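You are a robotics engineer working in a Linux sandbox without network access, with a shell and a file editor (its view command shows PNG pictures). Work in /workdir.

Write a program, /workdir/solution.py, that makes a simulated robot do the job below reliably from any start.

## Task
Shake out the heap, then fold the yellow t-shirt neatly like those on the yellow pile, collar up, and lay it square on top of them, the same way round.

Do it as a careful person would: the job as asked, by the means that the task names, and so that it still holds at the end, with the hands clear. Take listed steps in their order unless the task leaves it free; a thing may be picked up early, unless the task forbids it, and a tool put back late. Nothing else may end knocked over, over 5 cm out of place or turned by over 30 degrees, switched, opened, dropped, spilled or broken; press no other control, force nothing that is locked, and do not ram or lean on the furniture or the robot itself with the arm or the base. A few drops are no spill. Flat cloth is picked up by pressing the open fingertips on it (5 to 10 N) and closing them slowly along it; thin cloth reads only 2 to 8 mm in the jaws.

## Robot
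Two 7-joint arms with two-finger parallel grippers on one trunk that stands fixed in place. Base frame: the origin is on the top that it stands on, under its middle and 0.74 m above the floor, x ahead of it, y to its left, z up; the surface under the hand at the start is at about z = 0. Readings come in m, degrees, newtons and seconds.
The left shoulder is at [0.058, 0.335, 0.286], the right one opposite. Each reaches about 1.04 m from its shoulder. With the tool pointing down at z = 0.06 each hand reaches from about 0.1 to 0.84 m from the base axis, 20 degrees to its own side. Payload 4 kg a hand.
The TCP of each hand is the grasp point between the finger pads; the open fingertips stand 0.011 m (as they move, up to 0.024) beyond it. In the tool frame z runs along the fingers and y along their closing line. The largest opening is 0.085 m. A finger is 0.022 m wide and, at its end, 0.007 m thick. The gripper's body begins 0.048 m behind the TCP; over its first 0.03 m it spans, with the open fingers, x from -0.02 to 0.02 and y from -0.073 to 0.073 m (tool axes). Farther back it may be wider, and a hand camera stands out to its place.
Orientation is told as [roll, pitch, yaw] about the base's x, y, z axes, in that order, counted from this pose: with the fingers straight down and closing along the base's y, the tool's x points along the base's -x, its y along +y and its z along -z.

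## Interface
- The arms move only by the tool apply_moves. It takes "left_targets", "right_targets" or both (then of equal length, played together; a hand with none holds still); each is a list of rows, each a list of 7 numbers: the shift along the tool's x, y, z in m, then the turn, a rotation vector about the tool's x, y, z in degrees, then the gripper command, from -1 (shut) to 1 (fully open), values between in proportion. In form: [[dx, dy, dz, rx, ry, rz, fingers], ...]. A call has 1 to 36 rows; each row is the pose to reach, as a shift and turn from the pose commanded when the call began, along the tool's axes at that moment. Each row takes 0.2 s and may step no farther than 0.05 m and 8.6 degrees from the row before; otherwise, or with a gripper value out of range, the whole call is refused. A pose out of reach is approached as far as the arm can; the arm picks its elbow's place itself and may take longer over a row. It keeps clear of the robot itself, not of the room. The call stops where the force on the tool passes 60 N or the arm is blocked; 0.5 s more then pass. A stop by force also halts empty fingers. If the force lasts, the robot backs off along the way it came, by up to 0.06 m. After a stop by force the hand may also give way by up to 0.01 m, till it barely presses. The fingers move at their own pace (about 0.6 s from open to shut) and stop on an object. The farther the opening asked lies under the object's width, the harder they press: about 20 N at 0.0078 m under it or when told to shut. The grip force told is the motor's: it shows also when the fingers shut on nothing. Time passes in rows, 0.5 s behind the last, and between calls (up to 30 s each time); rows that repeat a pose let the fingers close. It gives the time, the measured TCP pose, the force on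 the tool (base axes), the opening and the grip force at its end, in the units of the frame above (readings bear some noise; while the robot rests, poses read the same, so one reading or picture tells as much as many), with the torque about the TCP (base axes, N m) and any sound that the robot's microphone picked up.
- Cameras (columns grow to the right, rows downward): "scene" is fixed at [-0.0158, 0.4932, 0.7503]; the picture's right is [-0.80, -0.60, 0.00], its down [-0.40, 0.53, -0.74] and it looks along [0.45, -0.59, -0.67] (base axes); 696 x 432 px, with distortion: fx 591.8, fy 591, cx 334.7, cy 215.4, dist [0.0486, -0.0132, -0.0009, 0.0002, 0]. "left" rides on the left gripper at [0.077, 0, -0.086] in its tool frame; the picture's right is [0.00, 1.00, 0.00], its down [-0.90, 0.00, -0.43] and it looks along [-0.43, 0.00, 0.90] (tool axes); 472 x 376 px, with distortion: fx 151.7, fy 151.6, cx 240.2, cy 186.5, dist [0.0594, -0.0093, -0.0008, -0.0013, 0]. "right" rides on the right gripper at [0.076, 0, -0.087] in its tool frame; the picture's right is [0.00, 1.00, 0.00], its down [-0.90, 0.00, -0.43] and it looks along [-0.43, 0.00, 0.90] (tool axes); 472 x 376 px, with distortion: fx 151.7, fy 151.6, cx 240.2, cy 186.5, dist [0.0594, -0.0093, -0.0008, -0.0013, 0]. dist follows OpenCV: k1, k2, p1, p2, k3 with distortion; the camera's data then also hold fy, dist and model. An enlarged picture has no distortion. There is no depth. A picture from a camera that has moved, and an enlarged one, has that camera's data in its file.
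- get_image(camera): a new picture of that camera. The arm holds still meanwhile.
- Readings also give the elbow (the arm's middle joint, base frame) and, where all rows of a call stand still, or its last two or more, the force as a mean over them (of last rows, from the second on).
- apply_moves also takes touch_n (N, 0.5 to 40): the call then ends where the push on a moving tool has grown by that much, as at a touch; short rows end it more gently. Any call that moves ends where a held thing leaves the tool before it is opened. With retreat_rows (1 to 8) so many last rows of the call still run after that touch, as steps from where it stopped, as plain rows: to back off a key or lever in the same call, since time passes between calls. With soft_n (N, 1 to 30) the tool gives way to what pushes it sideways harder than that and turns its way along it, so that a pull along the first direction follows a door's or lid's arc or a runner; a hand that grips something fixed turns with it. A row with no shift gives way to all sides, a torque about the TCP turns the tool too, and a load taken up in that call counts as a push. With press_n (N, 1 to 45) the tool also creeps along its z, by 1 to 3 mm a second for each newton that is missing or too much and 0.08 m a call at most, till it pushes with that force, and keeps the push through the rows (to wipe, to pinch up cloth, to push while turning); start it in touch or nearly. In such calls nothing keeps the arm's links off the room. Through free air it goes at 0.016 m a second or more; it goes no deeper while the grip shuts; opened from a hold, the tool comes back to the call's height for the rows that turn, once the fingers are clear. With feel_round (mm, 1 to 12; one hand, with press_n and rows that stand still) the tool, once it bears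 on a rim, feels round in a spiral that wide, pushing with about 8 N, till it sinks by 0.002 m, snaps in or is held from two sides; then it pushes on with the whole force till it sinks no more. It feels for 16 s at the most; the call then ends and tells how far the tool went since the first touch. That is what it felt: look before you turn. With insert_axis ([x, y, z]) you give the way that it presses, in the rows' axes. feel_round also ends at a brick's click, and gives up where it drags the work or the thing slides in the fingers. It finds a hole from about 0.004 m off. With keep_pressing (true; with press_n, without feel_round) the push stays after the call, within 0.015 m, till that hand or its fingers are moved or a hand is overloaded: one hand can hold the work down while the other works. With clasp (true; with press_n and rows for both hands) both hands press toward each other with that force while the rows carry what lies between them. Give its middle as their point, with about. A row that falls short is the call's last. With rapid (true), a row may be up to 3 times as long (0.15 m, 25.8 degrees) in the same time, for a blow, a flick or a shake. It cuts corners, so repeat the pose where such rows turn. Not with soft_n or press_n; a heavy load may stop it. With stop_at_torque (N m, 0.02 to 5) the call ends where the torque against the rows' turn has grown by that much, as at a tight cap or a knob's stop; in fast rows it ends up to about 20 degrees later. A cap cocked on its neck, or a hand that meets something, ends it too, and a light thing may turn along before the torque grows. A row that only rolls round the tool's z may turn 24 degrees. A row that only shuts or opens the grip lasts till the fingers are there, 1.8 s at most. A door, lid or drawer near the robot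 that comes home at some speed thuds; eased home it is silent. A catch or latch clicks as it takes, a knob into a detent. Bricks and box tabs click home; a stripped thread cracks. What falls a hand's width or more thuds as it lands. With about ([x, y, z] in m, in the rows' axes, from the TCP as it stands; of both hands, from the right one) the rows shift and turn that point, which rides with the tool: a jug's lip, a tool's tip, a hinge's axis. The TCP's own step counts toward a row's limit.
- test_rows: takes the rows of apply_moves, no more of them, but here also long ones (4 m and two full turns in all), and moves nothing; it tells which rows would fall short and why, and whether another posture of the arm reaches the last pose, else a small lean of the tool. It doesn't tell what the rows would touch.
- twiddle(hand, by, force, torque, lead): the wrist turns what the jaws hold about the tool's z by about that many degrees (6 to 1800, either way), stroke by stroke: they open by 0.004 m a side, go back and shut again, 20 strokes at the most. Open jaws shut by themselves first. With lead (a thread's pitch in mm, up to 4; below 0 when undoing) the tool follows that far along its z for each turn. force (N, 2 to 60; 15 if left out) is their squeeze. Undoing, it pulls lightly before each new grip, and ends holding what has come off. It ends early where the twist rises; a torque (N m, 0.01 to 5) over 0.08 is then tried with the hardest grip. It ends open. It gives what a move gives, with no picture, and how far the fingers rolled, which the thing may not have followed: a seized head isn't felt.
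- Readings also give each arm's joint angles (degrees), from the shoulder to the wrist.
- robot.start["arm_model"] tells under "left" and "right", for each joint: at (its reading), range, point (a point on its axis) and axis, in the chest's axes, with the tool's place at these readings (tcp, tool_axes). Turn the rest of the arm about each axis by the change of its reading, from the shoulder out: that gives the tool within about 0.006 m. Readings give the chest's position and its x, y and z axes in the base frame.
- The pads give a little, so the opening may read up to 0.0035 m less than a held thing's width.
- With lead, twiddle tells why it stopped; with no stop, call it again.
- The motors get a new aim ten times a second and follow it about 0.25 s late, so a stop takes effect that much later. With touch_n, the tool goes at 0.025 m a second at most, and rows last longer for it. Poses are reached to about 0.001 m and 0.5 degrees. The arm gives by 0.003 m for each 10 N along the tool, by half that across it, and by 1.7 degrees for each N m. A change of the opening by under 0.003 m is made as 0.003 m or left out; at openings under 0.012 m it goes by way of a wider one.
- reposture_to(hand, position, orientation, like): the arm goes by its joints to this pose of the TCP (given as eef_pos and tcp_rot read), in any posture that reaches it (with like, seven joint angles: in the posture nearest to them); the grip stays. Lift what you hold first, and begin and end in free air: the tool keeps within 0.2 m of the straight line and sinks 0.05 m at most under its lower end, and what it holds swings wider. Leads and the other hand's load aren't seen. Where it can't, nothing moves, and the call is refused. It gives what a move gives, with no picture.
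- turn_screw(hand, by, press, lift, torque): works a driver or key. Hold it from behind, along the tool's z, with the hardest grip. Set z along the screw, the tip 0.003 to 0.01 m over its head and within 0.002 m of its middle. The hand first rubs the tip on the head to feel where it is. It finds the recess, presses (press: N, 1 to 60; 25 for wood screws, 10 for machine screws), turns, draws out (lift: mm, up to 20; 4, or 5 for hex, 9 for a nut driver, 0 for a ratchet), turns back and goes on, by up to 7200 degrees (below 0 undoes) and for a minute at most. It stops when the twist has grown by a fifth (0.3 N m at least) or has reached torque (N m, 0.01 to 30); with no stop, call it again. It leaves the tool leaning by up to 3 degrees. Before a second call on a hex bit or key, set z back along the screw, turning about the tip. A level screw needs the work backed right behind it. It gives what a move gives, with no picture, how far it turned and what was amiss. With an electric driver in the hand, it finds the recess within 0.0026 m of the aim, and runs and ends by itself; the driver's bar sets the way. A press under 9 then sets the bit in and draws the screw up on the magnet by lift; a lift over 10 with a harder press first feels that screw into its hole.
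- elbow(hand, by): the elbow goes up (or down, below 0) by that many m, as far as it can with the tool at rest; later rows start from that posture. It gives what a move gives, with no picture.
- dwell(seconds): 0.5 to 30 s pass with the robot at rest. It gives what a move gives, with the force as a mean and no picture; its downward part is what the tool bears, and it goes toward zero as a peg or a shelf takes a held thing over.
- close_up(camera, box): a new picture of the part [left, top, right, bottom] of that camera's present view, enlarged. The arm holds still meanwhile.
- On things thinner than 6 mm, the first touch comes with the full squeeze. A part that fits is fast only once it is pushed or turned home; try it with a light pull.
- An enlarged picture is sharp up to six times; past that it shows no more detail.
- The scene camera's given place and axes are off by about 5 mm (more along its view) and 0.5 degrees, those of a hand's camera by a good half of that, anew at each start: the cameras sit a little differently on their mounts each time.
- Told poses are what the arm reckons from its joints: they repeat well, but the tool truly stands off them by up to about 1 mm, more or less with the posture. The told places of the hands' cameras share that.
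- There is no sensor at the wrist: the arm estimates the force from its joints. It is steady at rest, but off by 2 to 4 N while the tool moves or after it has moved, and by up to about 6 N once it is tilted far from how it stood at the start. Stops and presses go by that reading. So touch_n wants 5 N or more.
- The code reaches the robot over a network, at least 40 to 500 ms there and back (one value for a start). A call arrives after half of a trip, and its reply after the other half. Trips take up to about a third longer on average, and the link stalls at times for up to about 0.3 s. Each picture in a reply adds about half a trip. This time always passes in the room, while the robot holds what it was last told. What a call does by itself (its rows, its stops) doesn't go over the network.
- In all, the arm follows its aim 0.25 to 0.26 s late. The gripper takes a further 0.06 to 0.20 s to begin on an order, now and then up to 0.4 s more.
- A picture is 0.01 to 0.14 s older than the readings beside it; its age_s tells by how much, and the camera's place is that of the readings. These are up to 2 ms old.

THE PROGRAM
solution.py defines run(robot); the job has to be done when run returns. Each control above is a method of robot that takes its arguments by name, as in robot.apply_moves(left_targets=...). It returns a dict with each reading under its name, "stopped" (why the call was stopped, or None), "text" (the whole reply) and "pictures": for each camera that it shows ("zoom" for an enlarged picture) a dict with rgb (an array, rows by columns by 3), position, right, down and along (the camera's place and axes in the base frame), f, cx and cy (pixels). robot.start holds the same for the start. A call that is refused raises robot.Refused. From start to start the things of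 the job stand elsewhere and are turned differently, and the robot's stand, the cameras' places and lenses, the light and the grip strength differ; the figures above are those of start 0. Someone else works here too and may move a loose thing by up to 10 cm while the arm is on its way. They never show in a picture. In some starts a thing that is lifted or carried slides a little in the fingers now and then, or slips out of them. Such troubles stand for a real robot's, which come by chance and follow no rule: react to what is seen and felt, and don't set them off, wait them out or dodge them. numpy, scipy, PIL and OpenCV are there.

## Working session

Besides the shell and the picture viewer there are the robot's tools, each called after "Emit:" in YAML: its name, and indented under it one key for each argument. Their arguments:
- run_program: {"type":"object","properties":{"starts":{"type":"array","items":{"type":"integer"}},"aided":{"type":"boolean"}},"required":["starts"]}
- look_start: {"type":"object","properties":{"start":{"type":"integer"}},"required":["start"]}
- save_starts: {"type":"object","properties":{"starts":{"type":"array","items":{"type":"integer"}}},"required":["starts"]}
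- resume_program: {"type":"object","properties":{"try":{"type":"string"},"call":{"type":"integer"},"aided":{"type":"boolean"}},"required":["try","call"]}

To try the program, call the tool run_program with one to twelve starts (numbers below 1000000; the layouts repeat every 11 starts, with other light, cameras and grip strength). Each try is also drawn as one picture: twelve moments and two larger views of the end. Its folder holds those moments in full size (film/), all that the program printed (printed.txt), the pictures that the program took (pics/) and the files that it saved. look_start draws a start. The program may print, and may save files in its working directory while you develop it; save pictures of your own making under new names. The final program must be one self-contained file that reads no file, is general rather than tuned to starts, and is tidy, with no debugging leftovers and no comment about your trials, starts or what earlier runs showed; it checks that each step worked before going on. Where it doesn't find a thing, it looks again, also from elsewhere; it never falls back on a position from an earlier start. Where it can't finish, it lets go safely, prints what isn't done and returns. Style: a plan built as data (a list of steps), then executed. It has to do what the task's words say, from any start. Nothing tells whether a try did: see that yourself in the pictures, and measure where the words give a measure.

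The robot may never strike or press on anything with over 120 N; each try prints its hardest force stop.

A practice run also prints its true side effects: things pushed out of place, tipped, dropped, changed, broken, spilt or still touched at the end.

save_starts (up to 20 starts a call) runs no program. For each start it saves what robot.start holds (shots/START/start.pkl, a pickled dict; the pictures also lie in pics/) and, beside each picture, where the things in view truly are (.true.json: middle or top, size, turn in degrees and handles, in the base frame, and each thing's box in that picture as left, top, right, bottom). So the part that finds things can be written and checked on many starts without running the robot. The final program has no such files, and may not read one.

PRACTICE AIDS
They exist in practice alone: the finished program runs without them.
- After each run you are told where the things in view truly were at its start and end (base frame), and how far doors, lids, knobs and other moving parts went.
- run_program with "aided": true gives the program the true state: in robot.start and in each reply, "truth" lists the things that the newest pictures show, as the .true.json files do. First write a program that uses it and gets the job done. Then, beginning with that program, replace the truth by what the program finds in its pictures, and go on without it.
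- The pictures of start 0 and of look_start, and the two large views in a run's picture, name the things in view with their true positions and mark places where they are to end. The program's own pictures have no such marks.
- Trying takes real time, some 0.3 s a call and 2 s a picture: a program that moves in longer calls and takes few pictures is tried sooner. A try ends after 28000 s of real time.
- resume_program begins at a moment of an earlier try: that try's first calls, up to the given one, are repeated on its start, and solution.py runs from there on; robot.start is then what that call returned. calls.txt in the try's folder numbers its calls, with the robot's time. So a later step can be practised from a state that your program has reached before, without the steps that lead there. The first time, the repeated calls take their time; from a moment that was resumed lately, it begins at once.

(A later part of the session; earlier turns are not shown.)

View /workdir/tmp/m1.png

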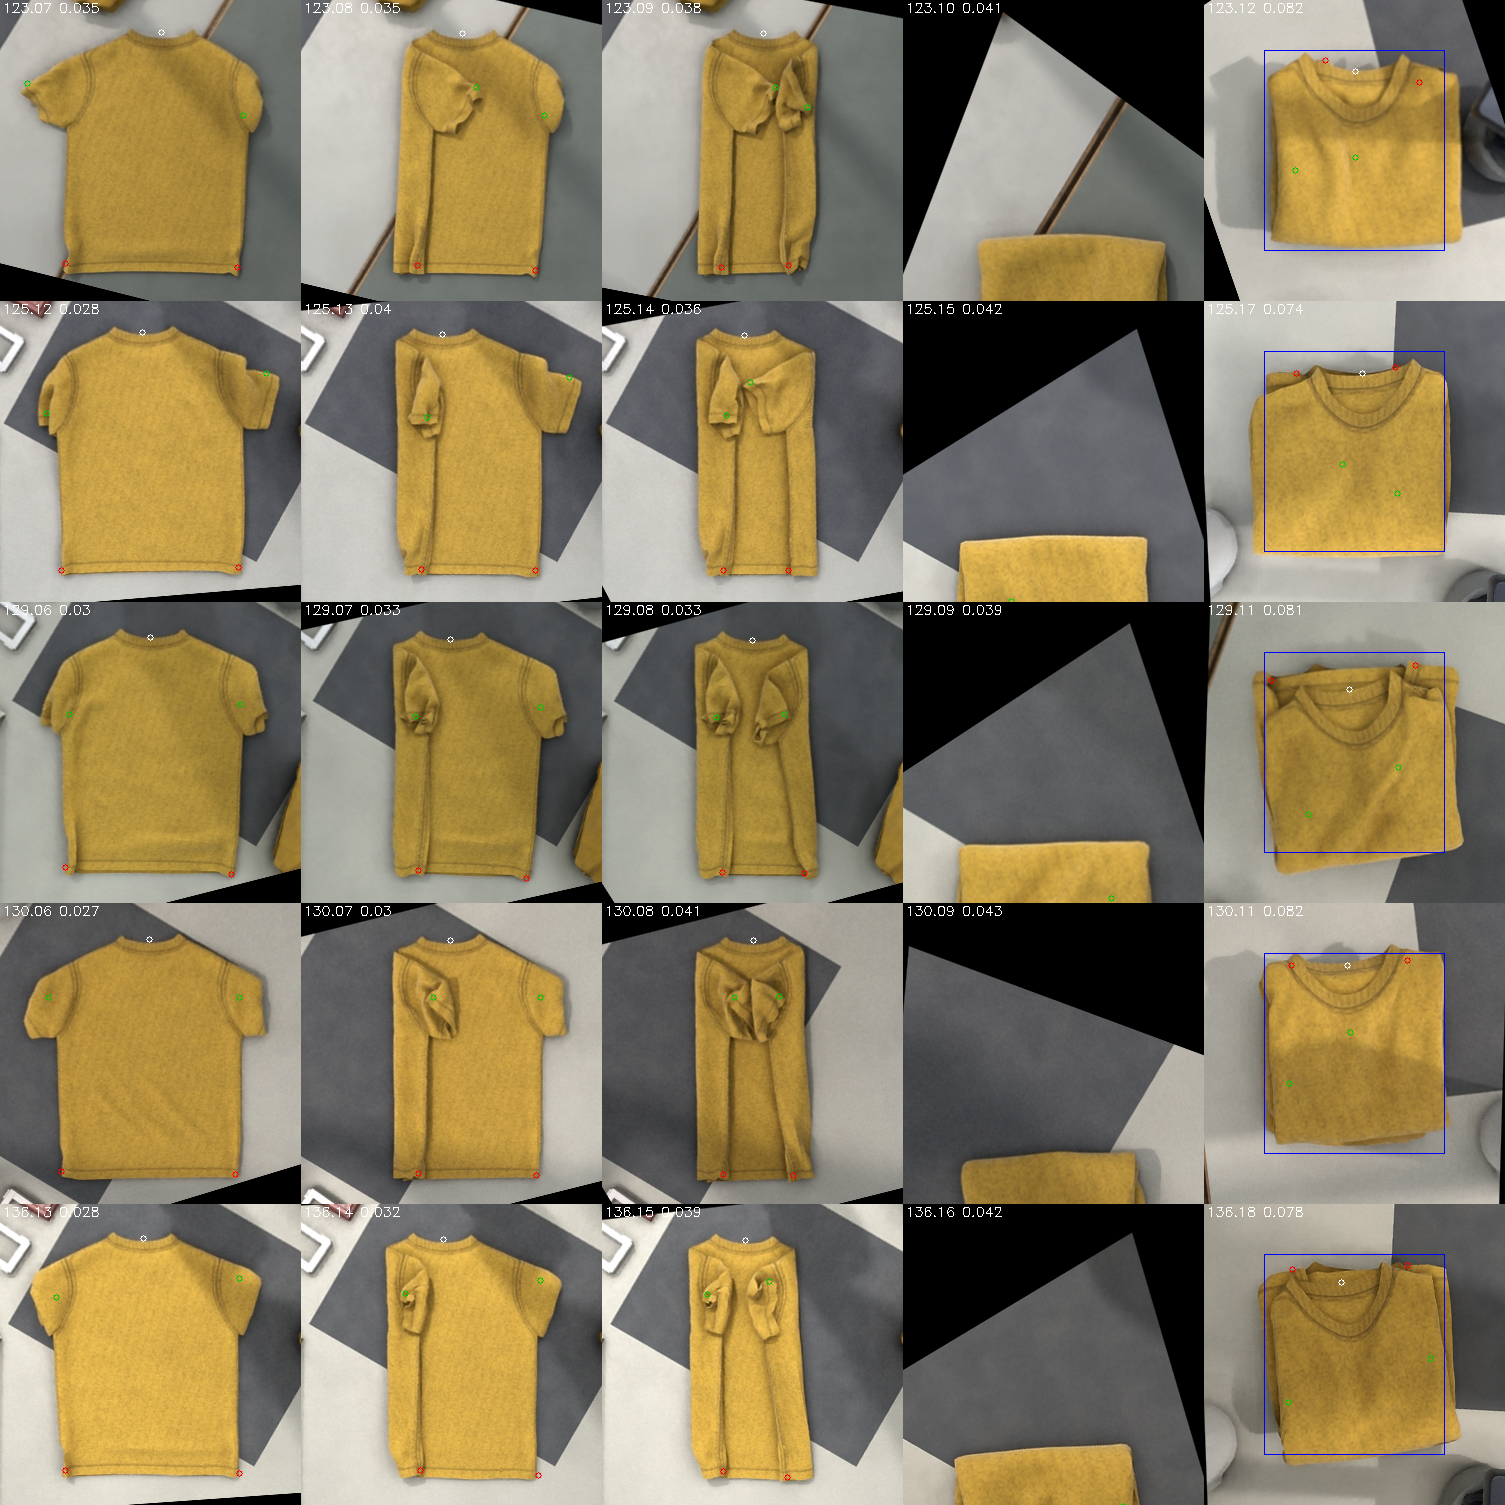

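View /workdir/tmp/m.png

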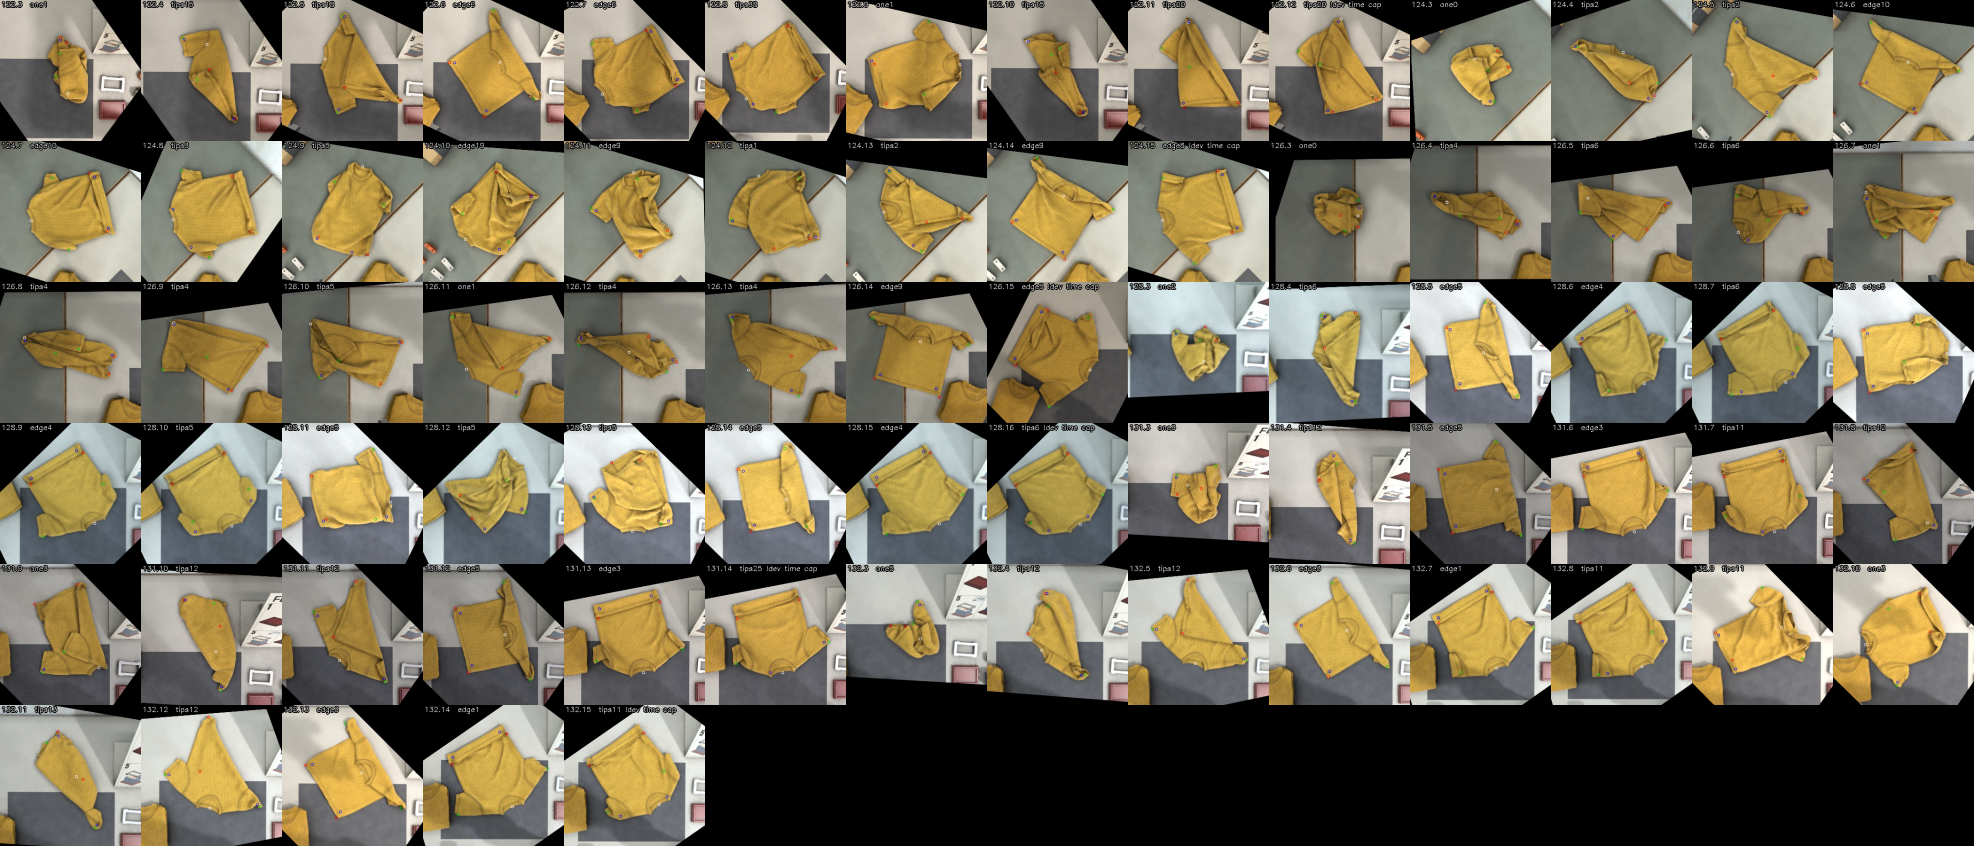

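```bash
cd /workdir; cat src/a_base.py src/f_haul.py src/g_layout.py
```

```text
"""Shake out a heaped t-shirt, fold it and lay it on the pile, collar up.

Lengths are in metres and angles in degrees, in the base frame. A hand's pose is
(x, y, z, yaw, lean x, lean y): where its closed fingertips are, how it is turned about the
vertical, and how far its fingers point away from straight down, toward x and y.
"""
import contextlib
import itertools
from collections import namedtuple
from functools import partial

import cv2
import numpy as np
from scipy import ndimage
from scipy.interpolate import interp1d
from scipy.linalg import block_diag
from scipy.spatial.transform import Rotation
from scipy.stats import theilslopes

HANDS = ("left", "right")
SIDES = np.array([1.0, -1.0])


class Trouble(Exception):
    """A step did not work."""


# ---------------------------------------------------------------- plane geometry

def vec(*values):
    return np.array(values, float)


def length(v):
    return np.linalg.norm(v, axis=-1)


def unit(v):
    return v / np.maximum(length(v), 1e-9)[..., None]


def dot(a, b):
    return (a * b).sum(-1)


def across(v):
    """The vector turned a quarter turn to the left."""
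    return np.stack([-v[..., 1], v[..., 0]], -1)


def bearing(v):
    return np.degrees(np.arctan2(v[..., 1], v[..., 0]))


def toward(angle):
    return np.stack([np.cos(np.radians(angle)), np.sin(np.radians(angle))], -1)


def wrapped(angle, about=0.0):
    return about + (angle - about + 180) % 360 - 180


def raised(xy, z):
    return np.concatenate([xy, np.broadcast_to(z, xy.shape[:-1])[..., None]], -1)


def excess(value):
    return np.maximum(value, 0.0)


# ---------------------------------------------------------------- moving cloth, as data

# How to take cloth: the way out over its edge (None if any will do), the fingers' opening, their
# lean toward the cloth, their height, how still the inner finger stays, and their push in N.
Grip = namedtuple("Grip", "outward opening lean floor still press", defaults=(None, 0.04, 0, 0.0, 0.6, 7))
# A place on the way of the gripped points, with the turn of the cloth since it was taken.
Stop = namedtuple("Stop", "points z turn lean slack", defaults=(0, (0, 0), CARRYING))
# Where and how to take cloth; way(points, hands) gives the stops that take it up and lay it down.
# On the way it may be stretched to a span.
Haul = namedtuple("Haul", "points grip way hands span", defaults=(None, None))
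Hold = namedtuple("Hold", "cost hands yaws")

BITE = 0.03                          # cloth taken into the fingers at an edge
SHORTFALL = 0.02                     # of the shoulders from the hem, so that both can be taken
HEM_SPAN, TIP_SPAN = 0.262, 0.41     # between the hands when they lay the hem, or two far tips
TIP_LINE = 0.125                     # where far tips are laid, ahead of the middle of a place


def route_of(stops, hold):
    """The hands' aims at the stops; a hand whose yaw is None turns as suits its arm."""
    return [{hand: aim(xy, z, natural_yaw(hand, xy) if yaw is None else yaw + stop.turn, stop.slack, lean)
             for hand, yaw, xy, z, lean in zip(hold.hands, hold.yaws, stop.points, stop.z * vec(1, 1),
                                               stop.lean + 0 * stop.points)}
            for stop in stops]


def taking(points, grip):
    """The stop at which the open fingers stand on the cloth, the inner one on its point."""
    if grip.outward is None:
        return Stop(points, grip.floor + 0.007, slack=PLUCKING)
    sine = np.sin(np.radians(grip.lean))
    return Stop(points + grip.outward * grip.opening / 2,
                grip.floor + 0.005 + (grip.opening / 2 + 0.007) * sine,
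                lean=-grip.outward * grip.lean, slack=PINCHING)


def aside(hand):
    return aim(vec(0.27, 0.38 * SIDES[hand]), 0.38, 180, LOOSE)


def best_hold(haul, room):
    """The hands and yaws that do a haul with the least strain."""
    points, grip = haul.points, haul.grip
    holds = [Hold(1e4, None, None)]
    for hands in [haul.hands] if haul.hands else itertools.permutations((0, 1), len(points)):
        if len(hands) == 2 and abs(crossing(*points[list(hands)])) > 115:
            continue
        up, down = haul.way(points, hands)
        stops = [taking(points, grip)] + up[1:] + down
        hanging = np.concatenate([stop.points for stop in stops])
        brushing = ((excess(0.08 - MAP.sample(room.from_tall, hanging)) / 0.01) ** 2).sum()
        choices = [[None]] * len(hands)
        if grip.outward is not None:
            for k, hand in enumerate(hands):
                naturals = vec(*(natural_yaw(hand, (stop.points - WRIST * np.sin(np.radians(stop.lean)))[k])
                                 - stop.turn for stop in stops))
                yaws = wrapped(bearing(grip.outward + 0 * points)[k] + SIDES * 90, naturals.mean())
                twists = abs(yaws[:, None] - naturals).max(1)
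                choices[k] = yaws[twists <= max(twists.min(), 165)]
        for yaws in itertools.product(*choices):
            if not cameras_meet(points, yaws):
                route = route_of(stops, Hold(0, hands, yaws))
                aims = [[stage.get(hand) or aside(hand) for hand in (0, 1)] for stage in route]
                path, cost = fit_path(aims, partial(strain, room=room), 0.3)
                holds.append(Hold(cost + brushing + (8 * excess(strain(path, room).max() - 2)) ** 2,
                                  hands, yaws))
    return min(holds, key=lambda hold: hold.cost)


def cameras_meet(points, yaws):
    """Whether two hands near one another have their cameras on the sides that face each other."""
    return (None not in yaws and len(points) == 2 and span_of(points) < 0.2
            and (toward(vec(*yaws)) @ (points[0] - points[1]) * SIDES > 0).all())


def span_of(points):
    return length(points[0] - points[1])


def widened(stops, span):
    """The stops with their two points set a span apart."""
    return [stop._replace(points=stop.points.mean(0) + unit(stop.points - stop.points.mean(0)) * span / 2)
            for stop in stops]


def uncrossed(points, hands):
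    """Two points in the order in which the hands reach them without crossing."""
    return points if abs(crossing(*points[list(hands)])) < 90 else points[::-1]


def swing(start, end, z, hands, lean=vec(0, 0)):
    """Stops that carry two points to two others, turning so that the arms do not cross."""
    middles = vec(start.mean(0), end.mean(0))
    lines = vec(start[0] - start[1], end[0] - end[1])
    crossed = vec(*(crossing(*points[list(hands)]) for points in (start, end)))
    naturals = bearing(lines) - crossed
    turn = crossed[1] - crossed[0] + wrapped(naturals[1] - naturals[0])
    count = int(abs(turn) / 30) + 1
    stops = []
    for part in np.arange(1, count + 1) / count:
        share = vec(1 - part, part)
        half = toward(bearing(lines[0]) + turn * part) * (share @ length(lines)) / 2
        stops.append(Stop(share @ middles + SIDES[:, None] * half, z, turn * part, lean * part))
    return stops


def lifting(points, inward, z):
    """Stops that peel cloth off the table until it hangs, moving a little toward its middle."""
    return [Stop(points + inward * 0.4, z * 0.4), Stop(points + inward * 0.9, z)]


def laying(points, inward, depth, floor, turn, pointing, drag=0.03, leans=(0, 15, 30)):
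    """Stops that lay hanging cloth down, so that it trails inward from the points."""
    return [Stop(points + inward * (depth + drag), floor + depth, turn, pointing * leans[0]),
            Stop(points + inward * depth * 0.35, floor + depth * 0.3, turn, pointing * leans[1]),
            Stop(points, floor + 0.012, turn, pointing * leans[2], LAYING)]


def trailing(point, grip, zone, side, depth):
    """The haul that lifts the shirt by one point and lays it across the zone as a strip."""
    end, inward = zone.at(0.07, vec(side * (depth / 2 - 0.04))), across(toward(zone.angle)) * -side

    def way(points, hands):
        return ([Stop(points, 0.2), Stop(points, depth), Stop(zone.at(0.04, vec(0)), depth)],
                laying(end, inward, depth - 0.08, 0.0, 0, inward))
    return Haul(point[None], grip, way)


def spreading(points, grip, centre, ends, goal, depth, hands, longest):
    """The haul that lifts the shirt by two points and lays it down in a goal.

    ends(hands) gives the points at which the hands are to end if the cloth lets them part so far.
    """
    def way(start, order):
        end, z = ends(order), depth + 0.04
        inward = goal.centre - end.mean(0)
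        span = np.clip(span_of(start) - 0.01, 0.17, span_of(end) - 0.02)
        up = lifting(start, centre - start.mean(0), z)
        up += swing(up[-1].points, widened([Stop(end + inward, z)], span)[0].points, z, order)
        pointing = unit(inward if grip.outward is None else end.mean(0) - end)
        return up, laying(end, unit(inward), depth, 0.0, up[-1].turn, pointing)
    return Haul(points, grip, way, hands, longest)


def by_tips(points, centre, zone, depth=0.32):
    ends = zone.at(TIP_LINE, SIDES * TIP_SPAN / 2)
    return spreading(points, Grip(), centre, partial(uncrossed, ends), zone, depth, None, 0.45)


def by_hem(points, shirt, goal, hands, flip):
    ends = goal.at(0.02 - HALF_LENGTH, (-SIDES if flip else SIDES) * HEM_SPAN / 2)
    grip = Grip(SIDES[:, None] * across(toward(shirt.angle)), HEM_BITE + 0.008)
    return spreading(points, grip, shirt.centre, lambda _: ends, goal, 0.38, hands, HEM_SPAN)


def folding(points, grip, crease, floor):
    """The haul that turns a flap over, in an arc about a line through the point crease."""
    reach = (points - crease) @ grip.outward
    ends = points - 2 * reach[:, None] * grip.outward

    def way(start, hands):
        stops = []
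        for part in np.linspace(0, 1, 7)[1:]:
            gone = (1 - np.cos(np.pi * part)) / 2
            z = (floor + 0.004) * gone + 0.78 * reach * np.sin(np.pi * part)
            stops.append(Stop(start + (ends - start) * gone, z, 0, grip.outward * 36 * part, LAYING))
        return stops[:3], stops[3:]
    return Haul(points, grip, way)


def side_fold(shirt, side, cuff):
    outward = across(toward(shirt.angle)) * side
    points = vec(shirt.at(0.018 - HALF_LENGTH, side * HALF_WIDTH), cuff) - outward * BITE
    return folding(points, Grip(outward, 0.036), shirt.at(0, side * FOLD_LINE), 0.008)


def half_fold(strip, hem=-HALF_LENGTH, shoulders=0.172):
    """The haul that lays the shoulders just short of the hem."""
    points = strip.at(shoulders - vec(0.032, 0.032), SIDES * STRIP_GRIP)
    crease = strip.at(np.mean(hem + shoulders + SHORTFALL) / 2)
    return folding(points, Grip(toward(strip.angle), 0.04), crease, 0.014)


def transfer(bundle, pile, hem=0.09, depth=0.165):
    """The haul that takes a folded shirt by its hem and shoulders and lays it on the pile."""
    grip = Grip(toward(bundle.angle), 0.058, 18, still=0.25)
    back, z = -toward(pile.angle), PILE_TOP + depth + 0.05

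    def way(start, hands):
        end = pile.at(PILE_SIZE[0] / 2 - 0.042, SIDES * span_of(start) / 2)
        up = lifting(start, -grip.outward * depth / 2, z)
        up += swing(up[-1].points, end, z, hands, back * 40)
        down = laying(end, back, depth, PILE_TOP + 0.01, up[-1].turn, back, 0.0, (50, 45, 40))
        return up + [down[0]._replace(z=z)], down
    return Haul(bundle.at(hem - SHORTFALL - BITE, SIDES * STRIP_GRIP), grip, way)


# ---------------------------------------------------------------- where to work

class Layout:
    """Chooses where and which way round the shirt is to lie."""

    EXTRA_LAY = 12                   # the cost of taking it up by the hem once more
    # Points on one half of a shirt's rim, and within it.
    RIM = vec((-0.195, 0.05), (-0.195, 0.1), (-0.195, 0.146), (-0.14, 0.146), (-0.08, 0.146),
              (-0.02, 0.146), (0.025, 0.19), (0.1, 0.225), (0.135, 0.17), (0.16, 0.12),
              (0.195, 0.05), (-0.1, 0.04), (0.05, 0.04))
    # Where the two hands pass while they open it, and while they lay it by the hem and fold it.
    OPENING = [((ahead, left), (ahead, -left))
               for ahead, left in ((-0.2, 0.22), (-0.08, 0.205), (0.02, 0.205), (0.125, 0.205), (-0.18, 0.13))]
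    FOLDING = ([((ahead, left), (ahead, -left))
                for ahead, left in ((-0.18, 0.13), (0.22, 0.13), (-0.18, 0.072), (0.16, 0.072))]
               + [((-0.18, side * hem), (0.07, side * cuff))
                  for side in SIDES for hem, cuff in ((0.13, 0.205), (0.05, 0))])

    def __init__(self, room, pile):
        self.room, self.pile = room, pile
        self.zone = min(self.candidates(self.OPENING, 8), key=self.opening)
        self.places = self.candidates(self.FOLDING, 18)
        cramping = np.concatenate([self.cramping(place) for place in self.places])
        self.holding = np.array([self.hem_holds(place, place) for place in self.places])
        # What is still to pay from each place, lying face down (0) or face up (1).
        self.rest = np.array([(self.finishing(place), 1e4) for place in self.places])
        for _ in range(2):
            for face in (0, 1):
                again = self.holding + [self.onward(order ^ face, self.rest).min() for order in (0, 1)]
                self.rest[:, face] = np.minimum(self.rest[:, face],
                                                again.min(1) + cramping + self.EXTRA_LAY)

    def candidates(self, passes, count):
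        """The places that look best by a rough reckoning, at most one for each direction."""
        ticks = np.arange(0.2, 0.66, 0.01), np.arange(-0.4, 0.41, 0.01)
        centres = np.stack(np.meshgrid(*ticks), -1).reshape(-1, 2)
        ranked = []
        for angle in range(0, 360, 15):
            effort = self.cramping(Place(centres, angle)) + self.reaching(Place(centres, angle), passes)
            ranked.append((effort.min(), Place(centres[effort.argmin()], angle)))
        ranked.sort(key=lambda entry: entry[0])
        return [place for effort, place in ranked[:count] if effort < 3 * ranked[0][0] + 60]

    def cramping(self, place):
        """The cost of a shirt's nearness to other things, above all to the pile."""
        cost = 0
        for (ahead, left), side in itertools.product(self.RIM, SIDES):
            xy = np.atleast_2d(place.at(ahead, side * left))
            from_pile = (abs(self.pile.local(xy)) - PILE_SIZE / 2).max(-1)
            cost = cost + ((excess(0.025 - MAP.sample(self.room.from_clutter, xy)) / 0.014) ** 2
                           + (excess(0.035 - from_pile) / 0.012) ** 2)
        return cost

    def reaching(self, place, passes):
        """A rough cost of the hands' passing pairs of points in a place."""
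        def one(hand, xy):
            reach = length(xy - SHOULDERS[hand, :2])
            tall = np.minimum(MAP.sample(self.room.from_tall, xy),
                              MAP.sample(self.room.from_walls, xy) + 0.03)
            return ((excess(reach - 0.62) / 0.06) ** 2 + (excess(0.32 - reach) / 0.05) ** 2
                    + (excess(0.15 - tall) / 0.04) ** 2 + (excess(0.1 - tall) / 0.01) ** 2
                    + (excess(0.13 - trunk_distance(raised(xy, 0.08))) / 0.025) ** 2)

        def both(left, right):
            return one(0, left) + one(1, right) + (excess(abs(crossing(left, right)) - 60) / 20) ** 2

        pairs = [[np.atleast_2d(place.at(*point)) for point in pair] for pair in passes]
        return sum(np.minimum(both(a, b), both(b, a)) for a, b in pairs)

    def opening(self, zone):
        """The cost of working a shirt open in a zone."""
        tips = by_tips(zone.at(TIP_LINE, SIDES * TIP_SPAN / 2), zone.centre, zone)
        return (1.5 * (self.cramping(zone) + self.reaching(zone, self.OPENING)).item()
                + best_hold(tips, self.room).cost + min(self.hem_holds(zone, zone)) / 2
                + (zone.centre[1] / 0.08) ** 2)

    def hem_holds(self, shirt, goal):
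        """The costs of laying a shirt in a goal by its hem, in either order of the hands."""
        points = shirt.at(0.02 - HALF_LENGTH, SIDES * (HALF_WIDTH - HEM_BITE))
        return [best_hold(by_hem(points, shirt, goal, hands, False), self.room).cost
                for hands in ((0, 1), (1, 0))]

    def finishing(self, shirt):
        """The cost of folding a shirt that lies face down, and of taking it to the pile."""
        hauls = [side_fold(shirt, side, shirt.at(0.085, side * 0.2)) for side in SIDES]
        hauls += [half_fold(shirt), transfer(Place(shirt.at(-0.105), shirt.angle + 180), self.pile)]
        return self.cramping(shirt).item() + sum(best_hold(haul, self.room).cost for haul in hauls)

    def onward(self, order, rest):
        """The costs of a lay in each place with each face, holding the hem as one face down is held in an order."""
        return self.holding[:, [order, 1 - order]] + rest

    def next_lay(self, points, shirt, face):
        """The cost and haul of the best lay by the hem's ends. The face may be unknown (None)."""
        rest = self.rest if face is not None else self.rest.mean(1, keepdims=True) * vec(1, 1)
        choices = []
        for order in (0, 1):
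            costs = self.onward(order ^ (face or 0), rest)
            for index, new_face in zip(*np.unravel_index(costs.argsort(None)[:5], costs.shape)):
                haul = by_hem(points, shirt, self.places[index], (order, 1 - order), new_face != (face or 0))
                choices.append((best_hold(haul, self.room).cost + rest[index, new_face], haul))
        return min(choices, key=lambda choice: choice[0])
```

```bash
cd /workdir; cat src/h_handle.py src/i_job.py
```

```text
# ---------------------------------------------------------------- moving cloth, by hand

class Handler(Arms):
    """Looks at cloth, takes it, stretches and shakes it and lets it go."""

    THINNEST, FIRM = 0.0002, 0.001   # the least openings that tell of cloth, and of a good grip
    TAUT = 4.5                       # the pull of stretched cloth on both hands together, in N

    def travel(self, goals, opening=None, clear=0.13):
        """Rises, crosses over and comes down at {hand: aim}. A hand without an aim stands aside."""
        route = [{}, {}, {}, {}]
        for hand, now in enumerate(self.poses()):
            goal = goals.get(hand) or aside(hand)
            up, over = (vec(*pose[:2], max(pose[2], clear), *pose[3:]) for pose in (now, goal.pose))
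            aims = (Aim(up, CARRYING), Aim((up + over) / 2, LOOSE),
                    Aim(over, np.maximum(goal.slack, CARRYING)), goal)
            for stage, one in zip(route, aims):
                stage[hand] = one
        self.go(route, opening=opening)

    def viewpoint(self, target, distance):
        """The hand and pose from which a camera looks best at a point on the table."""
        now, choices = self.poses(), []
        for hand, tilt, turn in itertools.product((0, 1), (0, -12, 12, 24, 36), range(-90, 91, 30)):
            lean = unit(target - SHOULDERS[hand, :2]) * tilt
            pose = vec(0, 0, 0, natural_yaw(hand, target) + turn, *lean)
            axes = tool_axes(pose)
            pose[:3] = raised(target, 0) - axes[2] * (distance - 0.11) - axes[0] * 0.05
            pair = np.array([pose if other == hand else aside(other).pose for other in (0, 1)])
            cost = ((strain(pair, self.room) ** 2).sum() + (tilt / 15) ** 2
                    + abs(pose[3] - now[hand, 3]) / 150)
            choices.append((cost, hand, pose))
        return min(choices, key=lambda choice: choice[0])[1:]

    def close_up(self, hand, target, radius):
        picture = self.picture(hand)
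        ring = raised(target + toward(np.arange(0, 360, 30)) * radius, 0.02)
        column, row, _ = project(picture, ring)
        height, width = picture["rgb"].shape[:2]
        box = np.clip((column.min(), row.min(), column.max(), row.max()), 0, (width, height) * 2)
        reply = self.robot.close_up(camera=HANDS[hand], box=box.astype(int).tolist())
        return reply["pictures"]["zoom"]

    def look(self, target, radius, z, pile=None):
        """The outline of the yellow thing about a point; looks again until it is all in view."""
        outline = None
        for _ in range(3):
            hand, pose = self.viewpoint(target, min(0.56, 0.2 + 1.35 * radius))
            self.travel({hand: Aim(pose, VIEWING)})
            self.untwist()
            outline = find_outline(self.close_up(hand, target, radius), target, z, radius + 0.1, pile)
            if outline and outline.whole:
                break
            target, radius = (outline.centre, radius + 0.04) if outline else (target, radius + 0.1)
        if not outline:
            raise Trouble("no yellow cloth is in view")
        return outline

    def openings(self, hands, opening):
        return np.where(np.isin((0, 1), hands), opening, self.opening)

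    def check_hold(self, hands):
        if min(self.width(hand) for hand in hands) < self.THINNEST:
            raise Trouble("a hand holds no cloth")

    def pinch(self, grip, hands, outward):
        """Presses the open fingers on the cloth and shuts them, the inner one nearly at rest."""
        start, shift = self.poses(), np.zeros((2, 6))
        shift[:, :2] = 0.2 * tool_axes(start)[:, 1, :2] if grip.outward is None else -outward * grip.still
        shift[:, 2] = -np.sin(np.radians(grip.lean))
        shares = [0, 0, 0, 0, 0.2, 0.4, 0.6, 0.8, 1, 1, 1]
        self.play([start + shift * share * grip.opening / 2 for share in shares],
                  [self.openings(hands, grip.opening * (1 - share)) for share in shares],
                  hands, **({"press_n": grip.press} if grip.press else {}))

    def take(self, points, grip, hold):
        """Takes hold of the cloth; a hand that misses it tries farther in. Gives the gripped points."""
        self.travel(route_of([taking(points, grip)], hold)[0], self.openings(hold.hands, grip.opening))
        start, hands, outward = self.poses(), hold.hands, np.zeros((2, 2))
        if grip.outward is not None:
            outward[list(hands)] = grip.outward
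        for tries in (1, 2, 3):
            self.pinch(grip, hands, outward)
            hands = tuple(hand for hand in hands if self.width(hand) < self.FIRM)
            if not hands:
                return self.gripped(hold)
            if tries == 3 or not grip.press:
                raise Trouble("a hand caught no cloth")
            grip = grip._replace(opening=grip.opening + 0.008)
            start[:, :2] -= outward * 0.005
            over = start + vec(0, 0, 0.015, 0, 0, 0)
            self.play([over] * 3 + [start], self.openings(hands, grip.opening), hands)

    def gripped(self, hold):
        return self.poses()[list(hold.hands), :2]

    def carry(self, stops, hold, **options):
        self.check_hold(hold.hands)
        self.go(route_of(stops, hold), **options)

    def stretch(self, longest):
        """Draws the hands apart until the cloth between them is taut. Gives the span to keep."""
        step, line = longest / 25, unit(np.subtract(*self.poses()[:, :3]))
        slack = (self.force(1) - self.force(0)) @ line
        for _ in range(16):
            poses = self.poses()
            span = length(np.subtract(*poses[:, :3]))
            if span > longest - step / 2 or (self.force(1) - self.force(0)) @ line - slack > self.TAUT:
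                break
            poses[:, :3] += SIDES[:, None] * line * step / 2
            self.go([{hand: Aim(pose, LAYING) for hand, pose in enumerate(poses)}], rest=1)
        return span - step / 2

    def shake(self, hands):
        """Jerks the cloth: up and down in one hand, to and fro between two."""
        start, strokes = self.poses(), np.zeros((2, 2, 6))
        strokes[:, hands, 2] = -0.08 if len(hands) == 1 else -0.03
        if len(hands) == 2:
            strokes[..., :2] = 0.07 * SIDES[:, None, None] * across(unit(np.subtract(*start[:, :2])))
        stroke = strokes[(strain(start + strokes, self.room) ** 2).sum(-1).argmin()]
        self.play([start + stroke * share for share in (1, 0, 1, 0, 1, 0, 0)], hands=hands, rapid=True)

    def let_go(self, hands, opening=0.03):
        """Opens with the lower finger at rest, and draws the fingers out along their length."""
        start = self.poses()
        _, closing, forward = np.moveaxis(tool_axes(start), 1, 0)
        upper = np.c_[closing * np.clip(closing[:, 2:] * 5, -1, 1) * opening / 2, np.zeros((2, 3))]
        self.play([start + upper * share for share in (0.5, 1, 1)], self.openings(hands, opening), hands)
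        back = start + upper - np.c_[forward * 0.04, np.zeros((2, 3))]
        self.go([{hand: Aim(back[hand] + vec(0, 0, z, 0, 0, 0), slack) for hand in hands}
                 for z, slack in ((0.004, LAYING), (0.06, CARRYING))], speed=0.6)


# ---------------------------------------------------------------- the job

# Where the hands look round from: x, distance from the middle, turn and forward lean.
STATIONS = vec((0.3, 0.24, 120, 0), (0.3, 0.24, 50, 0), (0.3, 0.26, 0, 26), (0.3, 0.17, 0, 26),
               (0.23, 0.215, 0, 26))
EASY, HARDEST = 70, 900              # costs of holds
MOST_LIFTS = 16


class Job:
    """What is known of the room and the shirt, and the steps that change it."""

    def __init__(self, robot):
        self.arms = Handler(robot)
        self.pile = self.layout = None
        self.centre = None           # where the shirt is thought to be
        self.left_at = None          # the points at which it was last let go
        self.shirt = None            # its place, once it lies flat
        self.outline = None          # and its outline then
        self.surveys = 0

    def survey(self):
        arms = self.arms
        start, pictures = arms.poses(), []
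        arms.go([{hand: aim(pose[:2], max(pose[2], 0.34), pose[3], CARRYING)
                  for hand, pose in enumerate(start)}])
        self.surveys += 1
        for x, y, turn, lean in STATIONS + (self.surveys - 1) * vec(-0.02, 0.06, 15, 0):
            arms.go([{hand: aim(vec(x, y * SIDES[hand]), 0.43, 180 + np.sign(start[hand, 3] - 180) * turn,
                                (0.01, 0.01, 10, 8, 8), (lean, 0)) for hand in (0, 1)}])
            pictures += [arms.picture(hand) for hand in (0, 1)]
        things = yellow_things(pictures)
        points = np.concatenate([surface_points(pictures[4 + hand::2]) for hand in (0, 1)])
        arms.room = Room(pictures, points, np.any(things, 0))
        for thing in things[:2]:
            outline = arms.look(MAP.xy[thing].mean(0), 0.17, 0.03)
            pile = as_folded(outline, PILE_TOP, 0.04)
            if pile:
                self.pile = pile
            else:
                self.centre = outline.centre
        if self.pile is None or self.centre is None:
            raise Trouble("the pile and the heap were not both found")
        arms.room.set_pile(self.pile)
        self.layout = Layout(arms.room, self.pile)

    def look(self, radius=0.29, z=0.005):
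        outline = self.arms.look(self.centre, radius, z, self.pile)
        self.centre = outline.centre
        return outline

    def take(self, *choices):
        """Takes hold for the easiest haul of the first list of hauls that has an easy one.

        Gives the haul, the hold, and the stops that take the cloth up and lay it down.
        """
        tried = []
        for hauls in choices:
            tried += [(best_hold(haul, self.arms.room), haul) for haul in hauls]
            hold, haul = min(tried, key=lambda pair: pair[0].cost)
            if hold.cost < EASY:
                break
        if hold.cost > HARDEST:
            raise Trouble("the cloth lies where the hands cannot take it")
        return (haul, hold, *haul.way(self.arms.take(haul.points, haul.grip, hold), hold.hands))

    def shake_and_lay(self, haul, hold, up, down):
        """Lifts the shirt, stretches it if two hands hold it, shakes it and lays it down again."""
        arms = self.arms
        self.centre = up[-1].points.mean(0)
        arms.carry(up, hold)
        if haul.span:
            down = widened(down, min(arms.stretch(haul.span), span_of(down[0].points)))
        arms.shake(hold.hands)
        arms.carry(down, hold)
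        self.left_at = arms.gripped(hold)
        self.centre = (down[0].points + down[-1].points).mean(0) / 2
        arms.let_go(hold.hands)

    def lift(self, *choices):
        self.shake_and_lay(*self.take(*choices))

    def by_one(self, points, grip=Grip(), depth=0.5):
        return [trailing(point, grip, self.layout.zone, side, depth) for point in points for side in SIDES]

    def shake_out(self):
        """Lifts the shirt by its middle, from the table or from the pile, and shakes it."""
        on_pile = length(self.centre - self.pile.centre) < 0.08
        for floor in PILE_TOP + vec(0.014, 0.008, 0.003) if on_pile else (0.033, 0.02, 0.008):
            try:
                self.lift(self.by_one([self.centre], Grip(opening=0.055, floor=floor, press=0), 0.45))
                return
            except Trouble:
                self.put_down()
                if not on_pile:
                    self.look(0.2, 0.03)
        raise Trouble("the heap was not caught")

    def open_further(self, outline, history):
        """Lifts the shirt by two far tips; by one if it is bunched or two have gained nothing."""
        history.append((len(self.left_at), outline.area))
        hands, areas = zip(*history)
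        far = outline.inside(outline.farthest(length(outline.edge - self.left_at.mean(0))))
        tips = vec(*(outline.inside(tip) for tip in next_tips(outline, self.left_at)))
        bunched = hands[-1] == 1 and hands[-2:] != (1, 1) and span_of(tips) < 0.37
        stuck = hands[-3:] == (2, 2, 2) and areas[-1] < 1.08 * areas[-3]
        if bunched or stuck:
            self.lift(self.by_one([far]), self.by_one(tips))
        else:
            depth = abs((outline.edge - tips[0]) @ across(unit(tips[0] - tips[1]))).max()
            self.lift([by_tips(tips, outline.centre, self.layout.zone, np.clip(depth + 0.05, 0.32, 0.41))],
                      self.by_one(tips))

    def spread(self):
        """Works the shirt open until it lies flat and face down where it can be folded."""
        history, laid, rumpled, patience = [], False, 0, 30
        for _ in range(MOST_LIFTS):
            outline = self.look()
            hem = find_hem(outline)
            place = hem and centred(outline, hem, np.linspace(-0.17, -0.06, 9))
            face = face_of(outline, place) if hem else None
            rumpled = rumpled + laid if face is None else 0
            try:
                if not hem or rumpled == 2:
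                    laid, rumpled = False, 0
                    self.open_further(outline, history)
                    continue
                cost, haul = self.layout.next_lay(hem_corners(outline, hem), hem, face)
                if face == 0 and laid:
                    if self.layout.finishing(place) < 1.2 * cost + patience:
                        self.shirt, self.outline = place, outline
                        return
                    patience *= 5
                history, laid = [], True
                self.lift([haul])
            except Trouble:
                self.put_down()
        raise Trouble("the shirt did not come open")

    def fold(self, haul):
        _, hold, up, down = self.take([haul])
        self.arms.carry(up + down, hold, speed=0.6, rest=1)
        self.arms.let_go(hold.hands)

    def fold_side(self, side):
        self.fold(side_fold(self.shirt, side, cuff_of(self.outline, self.shirt, side)))
        self.outline = self.look(0.25)
        if not folded_to(self.outline, self.shirt, side):
            raise Trouble("a side is not folded straight")

    def fold_in_half(self):
        strip = centred(self.outline, self.shirt, np.linspace(-0.18, 0.12, 16))
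        self.fold(half_fold(strip, *strip_ends(self.outline, strip)))
        self.centre = strip.at(-0.1)
        self.outline = self.look(0.17, 0.01)
        self.shirt = as_folded(self.outline, 0.02, 0.03)
        if not self.shirt:
            raise Trouble("the shirt is not folded neatly")

    def find_pile_again(self):
        for radius in (0.15, 0.25):
            pile = as_folded(self.arms.look(self.pile.centre, radius, 0.03), PILE_TOP, 0.04)
            if pile:
                self.pile = pile
                self.arms.room.set_pile(pile)
                return
        raise Trouble("the pile is not to be seen")

    def lay_on_pile(self):
        arms = self.arms
        _, hold, up, down = self.take([transfer(self.shirt, self.pile, strip_ends(self.outline, self.shirt)[1])])
        arms.carry(up + down[:1], hold, rest=3)
        arms.carry(down[1:], hold, speed=0.55)
        self.centre = self.pile.centre
        arms.let_go(hold.hands, 0.04)
        top = as_folded(arms.look(self.pile.centre, 0.17, 0.05), PILE_TOP + 0.02, 0.03)
        if not top or length(top.centre - self.pile.centre) > 0.02 or abs(wrapped(top.angle - self.pile.angle)) > 10:
            raise Trouble("the shirt does not lie square on the pile")

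    def put_down(self):
        """Lays what the hands still hold across the free table, and opens them."""
        arms = self.arms
        shut = [hand for hand in (0, 1) if arms.opening[hand] == 0]
        with contextlib.suppress(Trouble, arms.robot.Refused):
            for hand in shut:
                if arms.width(hand) >= arms.THINNEST and arms.poses()[hand, 2] > 0.1:
                    arms.play([arms.poses()] * 3, arms.openings([1 - hand], 0.04), [1 - hand])
                    arms.go([{hand: Aim(arms.poses()[hand], CARRYING), 1 - hand: aside(1 - hand)}])
                    hold = Hold(0, (hand,), (None,))
                    haul = self.by_one(arms.gripped(hold))[hand]
                    up, down = haul.way(haul.points, hold.hands)
                    self.shake_and_lay(haul, hold, up[1:], down)
                    return
        with contextlib.suppress(Trouble, arms.robot.Refused):
            arms.let_go(tuple(shut) or (0, 1))


# A step, and the step to go back to if it fails.
Step = namedtuple("Step", "name action arguments fallback")
SURVEY, SHAKE, SPREAD = "find the pile and the heap", "shake out the heap", "spread the shirt face down"
PLAN = [
    Step(SURVEY, Job.survey, (), SURVEY),
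    Step(SHAKE, Job.shake_out, (), SHAKE),
    Step(SPREAD, Job.spread, (), SPREAD),
    Step("fold in one side", Job.fold_side, (1,), SPREAD),
    Step("fold in the other side", Job.fold_side, (-1,), SPREAD),
    Step("fold the collar down to the hem", Job.fold_in_half, (), SPREAD),
    Step("find the pile again", Job.find_pile_again, (), "find the pile again"),
    Step("lay the shirt on the pile", Job.lay_on_pile, (), SHAKE),
]
SETBACKS = 3                         # failed steps after which the job is given up


def run(robot):
    job, names, index, setbacks = Job(robot), [step.name for step in PLAN], 0, 0
    while index < len(PLAN):
        step = PLAN[index]
        try:
            step.action(job, *step.arguments)
            index += 1
        except (Trouble, robot.Refused) as trouble:
            job.put_down()
            setbacks += 1
            if setbacks == SETBACKS:
                print(f"Not done: {', '.join(names[index:])} ({trouble}).")
                return
            index = names.index(step.fallback)
```

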